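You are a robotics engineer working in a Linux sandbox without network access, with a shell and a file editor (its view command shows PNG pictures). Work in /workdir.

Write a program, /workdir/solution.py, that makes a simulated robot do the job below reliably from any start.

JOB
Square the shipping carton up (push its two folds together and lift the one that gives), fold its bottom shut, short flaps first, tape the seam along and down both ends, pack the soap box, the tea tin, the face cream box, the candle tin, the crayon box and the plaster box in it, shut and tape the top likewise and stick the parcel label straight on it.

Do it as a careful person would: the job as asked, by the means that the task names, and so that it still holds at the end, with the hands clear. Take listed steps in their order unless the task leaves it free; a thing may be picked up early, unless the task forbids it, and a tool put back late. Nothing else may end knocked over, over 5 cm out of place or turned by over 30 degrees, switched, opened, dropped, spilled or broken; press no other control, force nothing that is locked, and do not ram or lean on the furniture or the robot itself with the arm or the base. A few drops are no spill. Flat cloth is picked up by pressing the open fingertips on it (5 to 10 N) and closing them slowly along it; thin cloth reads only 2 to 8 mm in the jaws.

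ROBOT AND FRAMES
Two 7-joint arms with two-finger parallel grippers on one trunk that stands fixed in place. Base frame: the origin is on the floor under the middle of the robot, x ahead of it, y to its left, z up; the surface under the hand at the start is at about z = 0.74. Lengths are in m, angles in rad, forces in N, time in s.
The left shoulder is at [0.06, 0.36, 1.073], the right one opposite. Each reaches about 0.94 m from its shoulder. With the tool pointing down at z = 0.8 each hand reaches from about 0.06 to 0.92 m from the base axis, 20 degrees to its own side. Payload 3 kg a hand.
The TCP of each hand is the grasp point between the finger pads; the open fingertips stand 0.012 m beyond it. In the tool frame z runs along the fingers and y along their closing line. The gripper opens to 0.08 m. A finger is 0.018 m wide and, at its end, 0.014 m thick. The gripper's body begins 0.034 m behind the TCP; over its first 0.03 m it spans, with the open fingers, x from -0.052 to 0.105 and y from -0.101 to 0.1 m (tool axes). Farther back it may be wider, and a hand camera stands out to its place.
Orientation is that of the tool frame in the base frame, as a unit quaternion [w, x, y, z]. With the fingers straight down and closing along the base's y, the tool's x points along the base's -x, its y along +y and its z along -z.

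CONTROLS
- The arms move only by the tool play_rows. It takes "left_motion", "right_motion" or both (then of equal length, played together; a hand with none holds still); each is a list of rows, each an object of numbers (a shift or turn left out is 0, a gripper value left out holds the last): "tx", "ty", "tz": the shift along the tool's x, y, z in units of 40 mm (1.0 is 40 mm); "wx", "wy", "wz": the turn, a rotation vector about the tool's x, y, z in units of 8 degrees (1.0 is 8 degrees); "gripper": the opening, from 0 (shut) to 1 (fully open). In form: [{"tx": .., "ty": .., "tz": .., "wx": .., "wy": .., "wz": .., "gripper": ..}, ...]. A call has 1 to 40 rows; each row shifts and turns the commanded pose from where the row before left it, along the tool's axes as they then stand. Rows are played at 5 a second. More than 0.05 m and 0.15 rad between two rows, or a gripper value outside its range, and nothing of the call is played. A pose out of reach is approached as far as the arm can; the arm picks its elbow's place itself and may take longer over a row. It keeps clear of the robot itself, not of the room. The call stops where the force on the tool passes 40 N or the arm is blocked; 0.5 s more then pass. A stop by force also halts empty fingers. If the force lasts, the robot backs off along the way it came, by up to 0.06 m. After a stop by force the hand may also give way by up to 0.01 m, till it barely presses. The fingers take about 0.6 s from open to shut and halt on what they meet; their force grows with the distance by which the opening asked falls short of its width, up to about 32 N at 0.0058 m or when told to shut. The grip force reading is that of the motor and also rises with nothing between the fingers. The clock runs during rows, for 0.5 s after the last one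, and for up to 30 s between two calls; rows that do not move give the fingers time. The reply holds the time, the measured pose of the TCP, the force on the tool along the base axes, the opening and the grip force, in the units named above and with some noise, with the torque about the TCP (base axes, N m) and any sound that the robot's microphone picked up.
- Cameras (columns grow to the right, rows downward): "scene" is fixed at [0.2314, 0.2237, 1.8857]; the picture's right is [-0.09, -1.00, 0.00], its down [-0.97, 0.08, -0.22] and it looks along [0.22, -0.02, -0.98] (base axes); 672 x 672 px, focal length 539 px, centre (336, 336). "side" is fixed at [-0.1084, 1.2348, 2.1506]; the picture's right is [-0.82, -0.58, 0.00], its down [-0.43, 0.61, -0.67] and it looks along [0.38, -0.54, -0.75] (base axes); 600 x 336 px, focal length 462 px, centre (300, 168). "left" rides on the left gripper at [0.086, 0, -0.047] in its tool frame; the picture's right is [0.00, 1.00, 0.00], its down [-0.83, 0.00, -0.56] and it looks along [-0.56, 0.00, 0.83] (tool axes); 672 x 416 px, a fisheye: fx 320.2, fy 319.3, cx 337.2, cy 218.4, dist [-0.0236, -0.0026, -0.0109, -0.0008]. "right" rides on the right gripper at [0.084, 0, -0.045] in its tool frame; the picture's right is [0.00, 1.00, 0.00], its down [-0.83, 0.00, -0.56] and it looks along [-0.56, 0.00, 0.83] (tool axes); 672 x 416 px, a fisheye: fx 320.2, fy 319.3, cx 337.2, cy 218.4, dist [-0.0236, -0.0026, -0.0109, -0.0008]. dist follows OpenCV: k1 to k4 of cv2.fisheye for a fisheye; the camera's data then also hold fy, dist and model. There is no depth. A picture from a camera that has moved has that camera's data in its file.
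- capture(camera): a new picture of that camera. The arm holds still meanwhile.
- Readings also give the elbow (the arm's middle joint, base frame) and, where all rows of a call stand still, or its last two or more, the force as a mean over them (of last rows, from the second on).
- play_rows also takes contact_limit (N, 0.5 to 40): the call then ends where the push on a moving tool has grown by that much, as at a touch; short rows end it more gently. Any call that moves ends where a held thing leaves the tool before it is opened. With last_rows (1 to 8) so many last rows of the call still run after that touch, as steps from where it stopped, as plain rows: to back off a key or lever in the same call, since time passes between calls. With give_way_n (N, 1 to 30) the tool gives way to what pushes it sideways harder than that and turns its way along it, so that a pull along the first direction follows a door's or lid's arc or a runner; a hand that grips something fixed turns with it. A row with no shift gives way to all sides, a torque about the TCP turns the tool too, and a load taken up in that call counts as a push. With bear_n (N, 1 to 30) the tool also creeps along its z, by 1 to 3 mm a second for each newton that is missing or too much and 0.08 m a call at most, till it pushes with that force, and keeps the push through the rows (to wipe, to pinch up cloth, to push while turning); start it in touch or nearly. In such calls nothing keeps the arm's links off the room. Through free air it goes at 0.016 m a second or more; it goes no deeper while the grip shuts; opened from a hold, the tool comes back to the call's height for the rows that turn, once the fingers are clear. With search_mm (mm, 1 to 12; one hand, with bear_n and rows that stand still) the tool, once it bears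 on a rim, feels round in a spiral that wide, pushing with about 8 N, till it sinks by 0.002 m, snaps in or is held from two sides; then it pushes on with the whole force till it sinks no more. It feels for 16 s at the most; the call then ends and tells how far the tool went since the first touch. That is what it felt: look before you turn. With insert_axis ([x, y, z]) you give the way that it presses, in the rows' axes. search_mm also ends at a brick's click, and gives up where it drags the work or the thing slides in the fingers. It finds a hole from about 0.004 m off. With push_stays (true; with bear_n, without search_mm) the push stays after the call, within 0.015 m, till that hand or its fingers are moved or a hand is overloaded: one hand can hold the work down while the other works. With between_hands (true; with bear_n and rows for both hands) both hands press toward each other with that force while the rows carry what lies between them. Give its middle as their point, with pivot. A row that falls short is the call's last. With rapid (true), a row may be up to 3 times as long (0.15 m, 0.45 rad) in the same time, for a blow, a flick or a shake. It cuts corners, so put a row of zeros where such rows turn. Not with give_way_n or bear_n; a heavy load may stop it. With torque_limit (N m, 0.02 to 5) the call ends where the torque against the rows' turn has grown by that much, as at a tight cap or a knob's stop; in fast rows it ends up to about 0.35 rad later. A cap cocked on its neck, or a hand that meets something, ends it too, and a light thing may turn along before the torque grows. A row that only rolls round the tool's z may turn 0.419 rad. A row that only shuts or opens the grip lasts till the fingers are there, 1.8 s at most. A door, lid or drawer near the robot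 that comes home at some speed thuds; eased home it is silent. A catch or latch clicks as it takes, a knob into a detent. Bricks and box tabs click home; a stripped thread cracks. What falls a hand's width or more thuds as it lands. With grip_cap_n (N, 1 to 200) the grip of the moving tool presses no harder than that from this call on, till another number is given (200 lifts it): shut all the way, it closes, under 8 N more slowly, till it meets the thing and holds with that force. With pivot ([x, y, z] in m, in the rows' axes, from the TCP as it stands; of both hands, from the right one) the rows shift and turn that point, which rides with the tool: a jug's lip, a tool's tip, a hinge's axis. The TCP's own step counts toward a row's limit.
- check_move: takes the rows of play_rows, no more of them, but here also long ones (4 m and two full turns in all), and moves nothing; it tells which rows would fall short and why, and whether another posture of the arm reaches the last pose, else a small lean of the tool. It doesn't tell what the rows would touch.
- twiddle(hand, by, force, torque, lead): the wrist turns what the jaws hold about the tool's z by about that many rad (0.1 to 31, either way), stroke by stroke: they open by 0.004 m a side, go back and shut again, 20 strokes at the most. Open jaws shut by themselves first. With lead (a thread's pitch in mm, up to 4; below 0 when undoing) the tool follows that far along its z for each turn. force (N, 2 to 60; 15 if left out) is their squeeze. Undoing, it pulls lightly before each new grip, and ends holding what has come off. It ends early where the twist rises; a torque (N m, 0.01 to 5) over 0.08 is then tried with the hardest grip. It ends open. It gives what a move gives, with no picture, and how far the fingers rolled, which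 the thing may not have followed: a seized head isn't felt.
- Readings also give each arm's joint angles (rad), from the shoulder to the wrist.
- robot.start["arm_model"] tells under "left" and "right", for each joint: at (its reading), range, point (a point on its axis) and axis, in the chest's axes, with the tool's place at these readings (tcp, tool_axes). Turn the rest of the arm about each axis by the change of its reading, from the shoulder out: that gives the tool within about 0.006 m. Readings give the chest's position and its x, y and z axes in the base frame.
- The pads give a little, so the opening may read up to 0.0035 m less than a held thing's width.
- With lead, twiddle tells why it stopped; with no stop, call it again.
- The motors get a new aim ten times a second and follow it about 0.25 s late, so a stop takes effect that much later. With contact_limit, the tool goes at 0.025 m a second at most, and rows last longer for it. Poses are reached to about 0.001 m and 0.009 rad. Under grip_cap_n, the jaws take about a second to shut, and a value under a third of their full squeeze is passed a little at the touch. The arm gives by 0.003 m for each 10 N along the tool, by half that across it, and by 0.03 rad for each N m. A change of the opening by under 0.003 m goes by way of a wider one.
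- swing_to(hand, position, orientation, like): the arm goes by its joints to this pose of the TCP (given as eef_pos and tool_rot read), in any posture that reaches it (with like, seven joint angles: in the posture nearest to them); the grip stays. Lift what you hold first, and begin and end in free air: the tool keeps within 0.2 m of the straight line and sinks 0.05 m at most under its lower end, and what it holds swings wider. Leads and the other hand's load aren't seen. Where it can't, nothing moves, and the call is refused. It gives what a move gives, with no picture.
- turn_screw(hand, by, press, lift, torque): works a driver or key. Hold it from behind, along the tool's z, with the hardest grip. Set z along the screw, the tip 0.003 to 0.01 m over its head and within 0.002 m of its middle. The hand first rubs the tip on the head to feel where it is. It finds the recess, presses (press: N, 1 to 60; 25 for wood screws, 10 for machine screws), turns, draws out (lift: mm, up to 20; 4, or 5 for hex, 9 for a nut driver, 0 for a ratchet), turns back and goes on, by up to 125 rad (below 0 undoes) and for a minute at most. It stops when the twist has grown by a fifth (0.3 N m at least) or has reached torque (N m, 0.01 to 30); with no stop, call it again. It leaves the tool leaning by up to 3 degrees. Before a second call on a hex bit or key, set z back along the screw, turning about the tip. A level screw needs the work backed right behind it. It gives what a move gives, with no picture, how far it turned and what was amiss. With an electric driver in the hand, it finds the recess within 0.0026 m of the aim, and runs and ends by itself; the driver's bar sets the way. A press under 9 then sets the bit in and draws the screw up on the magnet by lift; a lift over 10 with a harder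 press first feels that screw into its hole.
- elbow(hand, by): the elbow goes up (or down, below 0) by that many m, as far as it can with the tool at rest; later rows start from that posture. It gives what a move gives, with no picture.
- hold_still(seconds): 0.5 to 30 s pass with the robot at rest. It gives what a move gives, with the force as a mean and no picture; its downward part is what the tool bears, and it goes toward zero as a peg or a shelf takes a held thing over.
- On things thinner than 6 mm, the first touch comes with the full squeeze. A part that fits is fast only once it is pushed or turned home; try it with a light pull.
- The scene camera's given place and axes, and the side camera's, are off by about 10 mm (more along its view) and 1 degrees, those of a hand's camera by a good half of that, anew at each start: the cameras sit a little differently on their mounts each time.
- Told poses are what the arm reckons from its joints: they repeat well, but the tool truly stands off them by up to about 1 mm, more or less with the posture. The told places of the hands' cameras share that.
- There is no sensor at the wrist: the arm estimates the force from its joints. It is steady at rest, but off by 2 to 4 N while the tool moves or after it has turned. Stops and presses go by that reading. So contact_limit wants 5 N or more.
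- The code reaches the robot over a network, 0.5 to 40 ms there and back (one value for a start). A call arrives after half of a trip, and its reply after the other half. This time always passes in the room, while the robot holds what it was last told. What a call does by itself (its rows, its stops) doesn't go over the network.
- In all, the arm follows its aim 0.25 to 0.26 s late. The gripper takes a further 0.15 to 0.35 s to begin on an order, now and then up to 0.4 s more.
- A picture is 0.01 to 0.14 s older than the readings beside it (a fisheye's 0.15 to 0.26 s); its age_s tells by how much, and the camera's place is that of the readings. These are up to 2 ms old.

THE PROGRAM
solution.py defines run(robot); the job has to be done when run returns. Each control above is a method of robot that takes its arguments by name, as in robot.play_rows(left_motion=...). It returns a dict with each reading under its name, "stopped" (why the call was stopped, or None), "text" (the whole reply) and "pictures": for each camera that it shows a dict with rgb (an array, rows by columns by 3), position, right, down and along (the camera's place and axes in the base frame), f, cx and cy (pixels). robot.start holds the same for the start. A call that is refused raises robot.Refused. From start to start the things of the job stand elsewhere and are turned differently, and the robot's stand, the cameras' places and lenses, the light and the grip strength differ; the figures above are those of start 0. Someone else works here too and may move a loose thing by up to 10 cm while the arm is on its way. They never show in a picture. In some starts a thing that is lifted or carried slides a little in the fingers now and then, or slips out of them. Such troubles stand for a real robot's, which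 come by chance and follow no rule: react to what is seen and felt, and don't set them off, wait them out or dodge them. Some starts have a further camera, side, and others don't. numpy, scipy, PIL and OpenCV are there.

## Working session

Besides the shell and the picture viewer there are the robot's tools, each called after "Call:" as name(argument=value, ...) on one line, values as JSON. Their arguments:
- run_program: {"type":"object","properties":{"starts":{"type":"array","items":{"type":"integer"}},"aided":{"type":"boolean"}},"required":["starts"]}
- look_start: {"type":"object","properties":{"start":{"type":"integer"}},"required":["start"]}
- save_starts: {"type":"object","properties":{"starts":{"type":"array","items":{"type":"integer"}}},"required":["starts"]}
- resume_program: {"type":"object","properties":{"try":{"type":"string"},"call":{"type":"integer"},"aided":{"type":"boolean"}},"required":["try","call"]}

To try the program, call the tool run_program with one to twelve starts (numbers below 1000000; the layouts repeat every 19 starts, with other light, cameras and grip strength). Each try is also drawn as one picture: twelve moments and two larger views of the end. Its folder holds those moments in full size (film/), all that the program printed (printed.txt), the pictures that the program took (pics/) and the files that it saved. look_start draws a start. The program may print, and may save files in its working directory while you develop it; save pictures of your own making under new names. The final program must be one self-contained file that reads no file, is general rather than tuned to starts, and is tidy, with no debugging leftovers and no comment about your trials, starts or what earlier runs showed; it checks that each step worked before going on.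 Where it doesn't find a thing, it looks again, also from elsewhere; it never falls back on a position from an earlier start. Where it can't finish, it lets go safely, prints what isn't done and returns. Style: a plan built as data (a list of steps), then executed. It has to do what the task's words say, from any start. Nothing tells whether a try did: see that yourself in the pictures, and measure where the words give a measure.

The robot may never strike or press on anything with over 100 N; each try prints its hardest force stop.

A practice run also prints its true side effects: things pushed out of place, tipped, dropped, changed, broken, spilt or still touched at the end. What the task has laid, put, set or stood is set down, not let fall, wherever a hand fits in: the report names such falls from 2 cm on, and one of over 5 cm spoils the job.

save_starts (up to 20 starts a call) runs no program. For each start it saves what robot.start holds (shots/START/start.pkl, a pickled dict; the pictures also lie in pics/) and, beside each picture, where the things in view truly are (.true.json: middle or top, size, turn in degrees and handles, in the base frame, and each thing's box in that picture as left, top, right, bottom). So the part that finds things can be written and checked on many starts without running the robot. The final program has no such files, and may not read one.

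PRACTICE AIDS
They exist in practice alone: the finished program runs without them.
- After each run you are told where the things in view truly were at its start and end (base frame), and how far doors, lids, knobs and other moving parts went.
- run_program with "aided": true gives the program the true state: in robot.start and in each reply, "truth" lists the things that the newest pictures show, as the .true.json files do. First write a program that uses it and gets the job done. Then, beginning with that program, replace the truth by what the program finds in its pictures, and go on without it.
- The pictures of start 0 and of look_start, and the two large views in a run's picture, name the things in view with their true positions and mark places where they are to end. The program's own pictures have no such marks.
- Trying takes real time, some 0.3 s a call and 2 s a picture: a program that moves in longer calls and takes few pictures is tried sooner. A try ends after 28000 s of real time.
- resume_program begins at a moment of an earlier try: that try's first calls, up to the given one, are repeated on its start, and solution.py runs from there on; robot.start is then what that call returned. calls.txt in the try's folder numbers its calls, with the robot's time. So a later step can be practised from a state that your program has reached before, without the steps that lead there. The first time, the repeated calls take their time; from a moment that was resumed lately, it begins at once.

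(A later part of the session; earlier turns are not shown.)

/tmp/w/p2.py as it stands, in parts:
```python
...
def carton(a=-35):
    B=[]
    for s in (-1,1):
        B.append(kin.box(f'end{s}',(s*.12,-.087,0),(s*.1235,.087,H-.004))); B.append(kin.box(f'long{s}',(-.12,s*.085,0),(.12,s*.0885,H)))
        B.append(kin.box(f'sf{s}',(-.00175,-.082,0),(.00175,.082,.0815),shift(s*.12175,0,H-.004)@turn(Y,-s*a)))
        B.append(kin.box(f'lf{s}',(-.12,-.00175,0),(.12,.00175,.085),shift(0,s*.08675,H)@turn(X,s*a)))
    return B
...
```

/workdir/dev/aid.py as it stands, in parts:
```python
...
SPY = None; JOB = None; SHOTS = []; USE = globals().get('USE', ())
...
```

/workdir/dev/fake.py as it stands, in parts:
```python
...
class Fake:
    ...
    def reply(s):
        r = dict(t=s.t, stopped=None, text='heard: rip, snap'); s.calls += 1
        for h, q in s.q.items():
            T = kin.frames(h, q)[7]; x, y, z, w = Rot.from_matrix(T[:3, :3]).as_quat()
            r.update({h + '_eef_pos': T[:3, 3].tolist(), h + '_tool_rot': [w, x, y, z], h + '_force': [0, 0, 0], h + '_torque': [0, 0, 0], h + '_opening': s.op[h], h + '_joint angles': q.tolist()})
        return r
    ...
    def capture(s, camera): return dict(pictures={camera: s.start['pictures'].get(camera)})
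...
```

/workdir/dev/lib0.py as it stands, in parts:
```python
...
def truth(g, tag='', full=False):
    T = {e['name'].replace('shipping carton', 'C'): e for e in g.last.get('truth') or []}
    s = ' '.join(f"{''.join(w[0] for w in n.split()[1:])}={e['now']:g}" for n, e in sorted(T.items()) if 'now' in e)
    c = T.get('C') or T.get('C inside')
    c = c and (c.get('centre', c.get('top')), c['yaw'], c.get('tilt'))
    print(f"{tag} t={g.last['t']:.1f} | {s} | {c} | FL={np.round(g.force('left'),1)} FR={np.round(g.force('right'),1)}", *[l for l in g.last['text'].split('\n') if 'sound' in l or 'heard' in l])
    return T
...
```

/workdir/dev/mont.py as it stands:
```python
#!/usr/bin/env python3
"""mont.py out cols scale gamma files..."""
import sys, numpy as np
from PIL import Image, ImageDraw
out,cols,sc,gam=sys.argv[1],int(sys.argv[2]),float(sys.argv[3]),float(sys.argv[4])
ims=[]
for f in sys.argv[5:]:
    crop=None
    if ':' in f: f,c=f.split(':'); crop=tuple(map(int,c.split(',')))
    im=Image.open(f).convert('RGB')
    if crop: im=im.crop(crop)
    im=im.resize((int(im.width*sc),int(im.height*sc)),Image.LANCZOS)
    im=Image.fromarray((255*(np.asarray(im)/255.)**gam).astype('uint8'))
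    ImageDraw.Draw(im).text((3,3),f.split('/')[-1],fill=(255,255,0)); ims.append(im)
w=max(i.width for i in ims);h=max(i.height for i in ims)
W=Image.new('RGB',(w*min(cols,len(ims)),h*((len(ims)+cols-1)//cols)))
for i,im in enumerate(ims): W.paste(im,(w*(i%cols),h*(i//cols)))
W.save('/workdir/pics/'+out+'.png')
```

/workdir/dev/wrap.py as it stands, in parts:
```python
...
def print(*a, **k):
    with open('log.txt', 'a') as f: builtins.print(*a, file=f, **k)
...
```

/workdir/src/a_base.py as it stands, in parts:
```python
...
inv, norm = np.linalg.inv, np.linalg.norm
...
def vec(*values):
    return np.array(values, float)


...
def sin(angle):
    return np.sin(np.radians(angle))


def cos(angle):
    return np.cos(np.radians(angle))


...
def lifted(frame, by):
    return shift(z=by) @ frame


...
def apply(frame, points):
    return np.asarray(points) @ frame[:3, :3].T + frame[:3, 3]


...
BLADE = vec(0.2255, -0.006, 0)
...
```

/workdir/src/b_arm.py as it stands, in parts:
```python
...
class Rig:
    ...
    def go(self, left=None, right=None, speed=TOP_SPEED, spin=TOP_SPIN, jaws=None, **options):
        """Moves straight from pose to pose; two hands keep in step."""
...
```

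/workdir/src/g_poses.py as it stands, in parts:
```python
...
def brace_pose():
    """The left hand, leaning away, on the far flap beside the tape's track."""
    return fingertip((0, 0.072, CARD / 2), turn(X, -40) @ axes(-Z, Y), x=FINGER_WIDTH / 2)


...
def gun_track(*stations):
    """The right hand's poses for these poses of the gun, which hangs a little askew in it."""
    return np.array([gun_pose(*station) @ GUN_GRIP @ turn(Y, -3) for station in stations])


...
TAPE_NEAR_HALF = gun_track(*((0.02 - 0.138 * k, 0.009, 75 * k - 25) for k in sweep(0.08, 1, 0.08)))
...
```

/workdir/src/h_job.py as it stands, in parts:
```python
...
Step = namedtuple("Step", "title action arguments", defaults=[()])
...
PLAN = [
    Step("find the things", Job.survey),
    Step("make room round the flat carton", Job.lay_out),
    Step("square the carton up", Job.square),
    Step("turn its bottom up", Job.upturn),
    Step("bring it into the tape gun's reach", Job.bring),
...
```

View /workdir/pics/a.png

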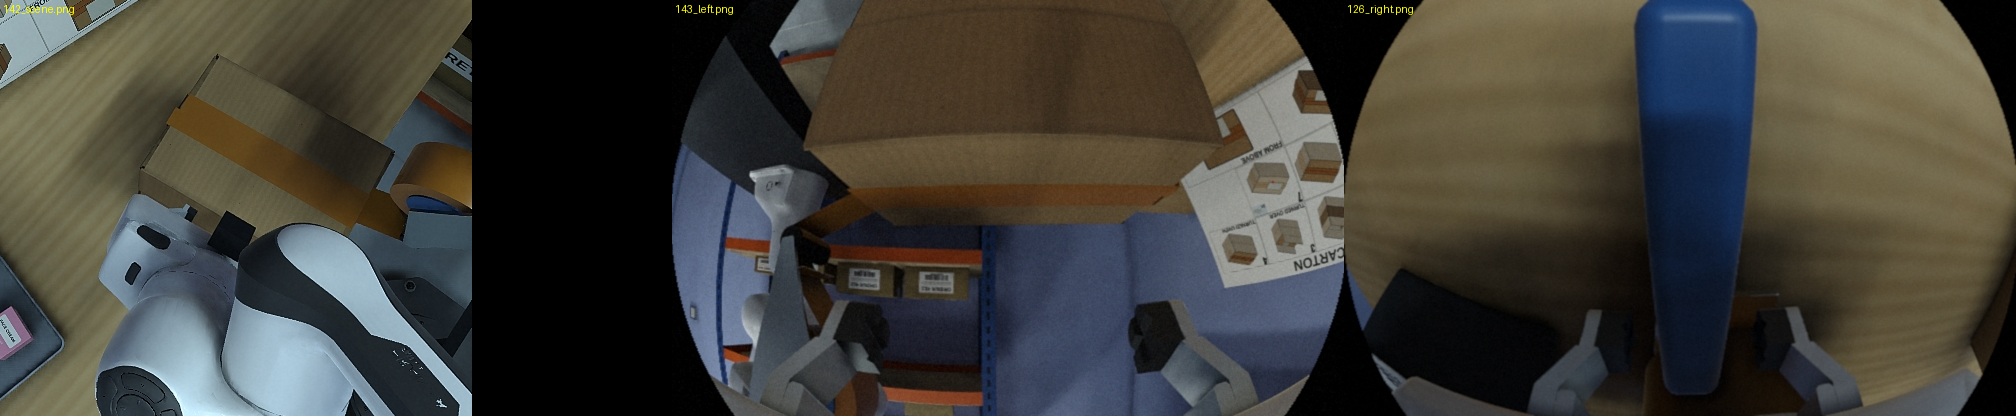

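```bash
cd /workdir; sed -n 6,30p dev/e12.py | cut -c1-200; cat > /tmp/x.py <<'EOF'
def ex(job):
    rig, frame = job.rig, job.carton.frame
    rig.aim['left'] = lifted(frame @ brace_pose(), -.004); rig.aim['right'] = frame @ TAPE_NEAR_HALF[-1]
    def gun():
        e = SPY.truth.get('blue tape gun')
        if e:
            c, h = apply(inv(frame), [e['centre'], e['handles'][0]]); a = math.degrees(math.atan2(c[0] - h[0], h[2] - c[2])) - 10.25
            r = h + .235 * vec(sin(a), 0, -cos(a)) - .033 * vec(cos(a), 0, sin(a))
            print('   lean', round(a, 1), 'roller', r.round(4), np.round(rig.reply['right_torque'], 2))
    for p in gun_track((-0.126, 0.007, 52), (-0.131, 0, 53), (-.131, -.02, 53), (-.131, -.04, 53), (-.128, -.04, 56), (-.128, -.07, 58), (-.120, -.047, 47, BLADE), (-.12, -.047, 41, BLADE), (-.12, -.047, 35, BLADE), (-.12, -.047, 29, BLADE)):
        rig.go(right=frame @ p, speed=0.04, spin=18); SPY.capture(camera='right'); gun()
PLAN[8] = Step('ex', ex)
EOF
dev/res 038_start12 8 8 /tmp/x.py
```

```text
    def B(s, h, lam): return P(s, h, lam) @ inv(GRIP) @ pose([.235 - .2255, -.033 + .006, 0]) @ GRIP
    g.aim['right'] = P(-.02, .008, -25)
    def rep(tag):
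        truth(g, tag); e = thing(g, 'blue tape gun')
        print('    roller', np.round(((g.at('right') @ inv(GRIP) @ A(.235, -.033, 0, 1))[:3] - c) @ np.column_stack([t, r, Z]), 4), 'M', g.last['right_torque'], e and (e['centre'], e['tilt']))
    H = shift(side(r, -1, .065, 0, 45), c) @ pose([-.018, 0, 0])
    g.move(left=[shift(H, Z * .04), shift(H, Z * -.004)], grip={'left': .08}); rep('hold'); g.say()
    g.move(right=[P(-.02 + .138 * k, .008, -25 + 75 * k) for k in np.linspace(0, 1, 19)[1:]], speed=.15); rep('end')
    g.move(right=[P(.126, .007, 55), P(.131, .0, 58)], speed=.05); rep('corner')
    for h in (-.025, -.055):
        g.move(right=P(.132, h, 58), speed=.05); rep(f'down {h}')
    g.say(); g.shot('side')
    for lam in (45, 38, 31, 24):
        g.move(right=B(.120, -.032, lam), speed=.05, spin=.3); rep(f'cut {lam}')
    g.move(right=B(.120, -.04, 24), speed=.05); rep('push')
    g.move(right=B(.16, -.04, 30), speed=.05); rep('away'); g.shot('side')
    g.move(left=shift(H, Z * .08))
    g.move(left=look_pose(c + A(-.2, .2, .08), c + A(-.13, 0, -.03), Z)); rep('look'); g.shot('left')
    g.move(left=[shift(H, Z * .12 + Y * .1), look_pose(c + A(.22, .16, .09), c + A(.12, 0, -.03), Z)]); rep('look'); g.shot('left')
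call 104
1653 solution.py
```

Call:
resume_program(try="038_start12", call=112, aided=true)

```text
start 12: the program ran to its end; ended at 207 s after 20 calls; force stops 0; side effects: parcel front bottom is still touched; tape gun is still touched; picture: runs/039_start12/film.png
truly, at the start (base frame, m): shipping carton middle [0.573, 0.151, 0.742], turned -93.0 degrees; soap box middle [0.839, 0.378, 0.758], turned 170.0 degrees; shipping carton inside top [0.529, 0.153, 0.828], turned -93.0 degrees; tea tin middle [0.741, 0.399, 0.765], turned -173.0 degrees; face cream box middle [0.643, 0.421, 0.765], turned 163.0 degrees; candle tin middle [0.857, 0.461, 0.761], turned 132.0 degrees; crayon box middle [0.76, 0.483, 0.754], turned 165.0 degrees; plaster box middle [0.662, 0.505, 0.757], turned 171.0 degrees; parcel label middle [0.641, -0.369, 0.815], turned -101.0 degrees; shipping carton back bottom flap middle [0.47, -0.013, 0.752], turned to 0.0 degrees (shut 90.0, open 0.0); shipping carton back wall middle [0.563, -0.019, 0.752], turned to 178.0 degrees (shut 90.0, open 0.0); shipping carton left bottom flap middle [0.485, 0.191, 0.749], turned to 0.0 degrees (shut 90.0, open 0.0); shipping carton left wall middle [0.575, 0.186, 0.749], turned to 2.0 degrees (shut 90.0, open 0.0); shipping carton back top flap middle [0.657, -0.024, 0.752], turned to 0.0 degrees (shut 90.0, open 0.0); shipping carton front bottom flap middle [0.48, 0.156, 0.742], turned to 0.0 degrees (shut 90.0, open 0.0); blue tape gun middle [0.586, -0.202, 0.769], turned -9.0 degrees
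truly, at the end (base frame, m): shipping carton middle [0.504, 0.16, 0.876], turned -172.0 degrees; soap box middle [0.839, 0.378, 0.758], turned 170.0 degrees; shipping carton inside top [0.516, 0.074, 0.921], turned -172.0 degrees; tea tin middle [0.741, 0.399, 0.765], turned -173.0 degrees; face cream box middle [0.643, 0.421, 0.765], turned 163.0 degrees; candle tin middle [0.857, 0.461, 0.761], turned 132.0 degrees; crayon box middle [0.76, 0.483, 0.754], turned 165.0 degrees; plaster box middle [0.662, 0.505, 0.757], turned 171.0 degrees; parcel label middle [0.641, -0.369, 0.815], turned -101.0 degrees; shipping carton front bottom flap middle [0.51, 0.117, 0.927], turned to 90.3 degrees (shut 90.0, open 0.0); blue tape gun middle [0.339, 0.05, 1.008], turned 1.0 degrees; shipping carton left bottom flap middle [0.59, 0.086, 0.923], turned to 90.0 degrees (shut 90.0, open 0.0); shipping carton right bottom flap middle [0.435, 0.061, 0.923], turned to 90.0 degrees (shut 90.0, open 0.0); shipping carton back bottom flap middle [0.516, 0.03, 0.927], turned to 90.1 degrees (shut 90.0, open 0.0); shipping carton left wall middle [0.633, 0.09, 0.876], turned to 87.9 degrees (shut 90.0, open 0.0); shipping carton front top flap middle [0.504, 0.16, 0.783], turned to -0.8 degrees (shut 90.0, open 0.0)
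truly, parts that move: shipping carton back bottom flap turns from 90 (shut) to 0 (open) degrees: 0 at the start, -1.2 to 90.3 on the way, 90.1 at the end; shipping carton back wall turns from 90 (shut) to 0 (open) degrees: 178 at the start, 45 to 178 on the way, 92.1 at the end; shipping carton left bottom flap turns from 90 (shut) to 0 (open) degrees: 0 at the start, 0 to 127.7 on the way, 90 at the end; shipping carton left wall turns from 90 (shut) to 0 (open) degrees: 2 at the start, 2 to 135.1 on the way, 87.9 at the end; shipping carton back top flap turns from 90 (shut) to 0 (open) degrees: 0 at the start, -0.5 to 3.4 on the way, 3.3 at the end; shipping carton front bottom flap turns from 90 (shut) to 0 (open) degrees: 0 at the start, -2.4 to 90.3 on the way, 90.3 at the end; shipping carton front top flap turns from 90 (shut) to 0 (open) degrees: 0 at the start, -1.2 to 3 on the way, -0.8 at the end; shipping carton left top flap turns from 90 (shut) to 0 (open) degrees: 0 at the start, 0 to 0 on the way, -0 at the end
```

```bash
cd /workdir; dev/lg 039 | sed 's/|.*C\[/ [/'; python3 dev/mont.py a 3 1 .7 $(ls runs/039*/pics/*right.png | tail -9)
```

```text
--- 039_start12
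== 8 ex (call 104,cpu 0,03:24:57)
 #105 play2 t=195.7 R(.247,.057,1.082) F(-5,2,3) o22  [.501,.158,.876] -173/90 
 lean 53.5 roller [-.1237 .0019 .0128] [ .17 -1.04 -.31]
 #107 play2 t=196.8 R(.241,.056,1.070) F(-3,1,-5) o22  [.501,.158,.876] -173/90 
 lean 52.1 roller [-.1339 .0017 -.0023] [ .35 .1 -.1 ]
 #109 play3 t=198.0 R(.241,.056,1.052) F(-3,1,-6) o22  [.501,.158,.876] -173/90 
 lean 52.1 roller [-.1338 .0026 -.0213] [ .15 .15 -.01]
 #111 play3 t=199.1 R(.241,.056,1.031) F(-5,1,-6) o22  [.501,.158,.876] -173/90 
 lean 51.6 roller [-.1355 .0017 -.0428] [ .24 .22 -.12]
 #113 play2 t=200.0 R(.236,.055,1.024) F(-5,0,-5) o22  [.501,.158,.876] -173/90 
 lean 54.3 roller [-.1337 .0014 -.044 ] [ .42 .41 -.01]
 #115 play5 t=201.6 R(.232,.055,.988) F(-4,-0,-6) o22  [.501,.158,.876] -173/90 
 lean 55.6 roller [-.1349 .002 -.0759] [.26 .4 .13]
 #117 play5 t=203.2 R(.256,.058,1.011) F(-2,-1,-6) o22  [.501,.158,.876] -173/90 
 lean 45.9 roller [-.1352 .0024 -.0752] [ .26 -.22 -.28]
 #119 play3 t=204.4 R(.269,.059,1.025) F(-6,1,-5) o22  [.501,.158,.876] -173/90 
 lean 39.0 roller [-.1416 .0024 -.0744] [ .21 -.08 -.32]
 #121 play3 t=205.5 R(.283,.062,1.037) F(-12,-1,2) o22  [.503,.159,.876] -173/90 
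 lean 32.2 roller [-.1485 .0022 -.0725] [-.05 .38 -.25]
 #123 play3 t=206.6 R(.299,.064,1.048) F(-14,-0,4) o22  [.504,.16,.876] -172/90 
 lean 26.1 roller [-.1527 .0028 -.0685] [ .02 .53 -.12]
```

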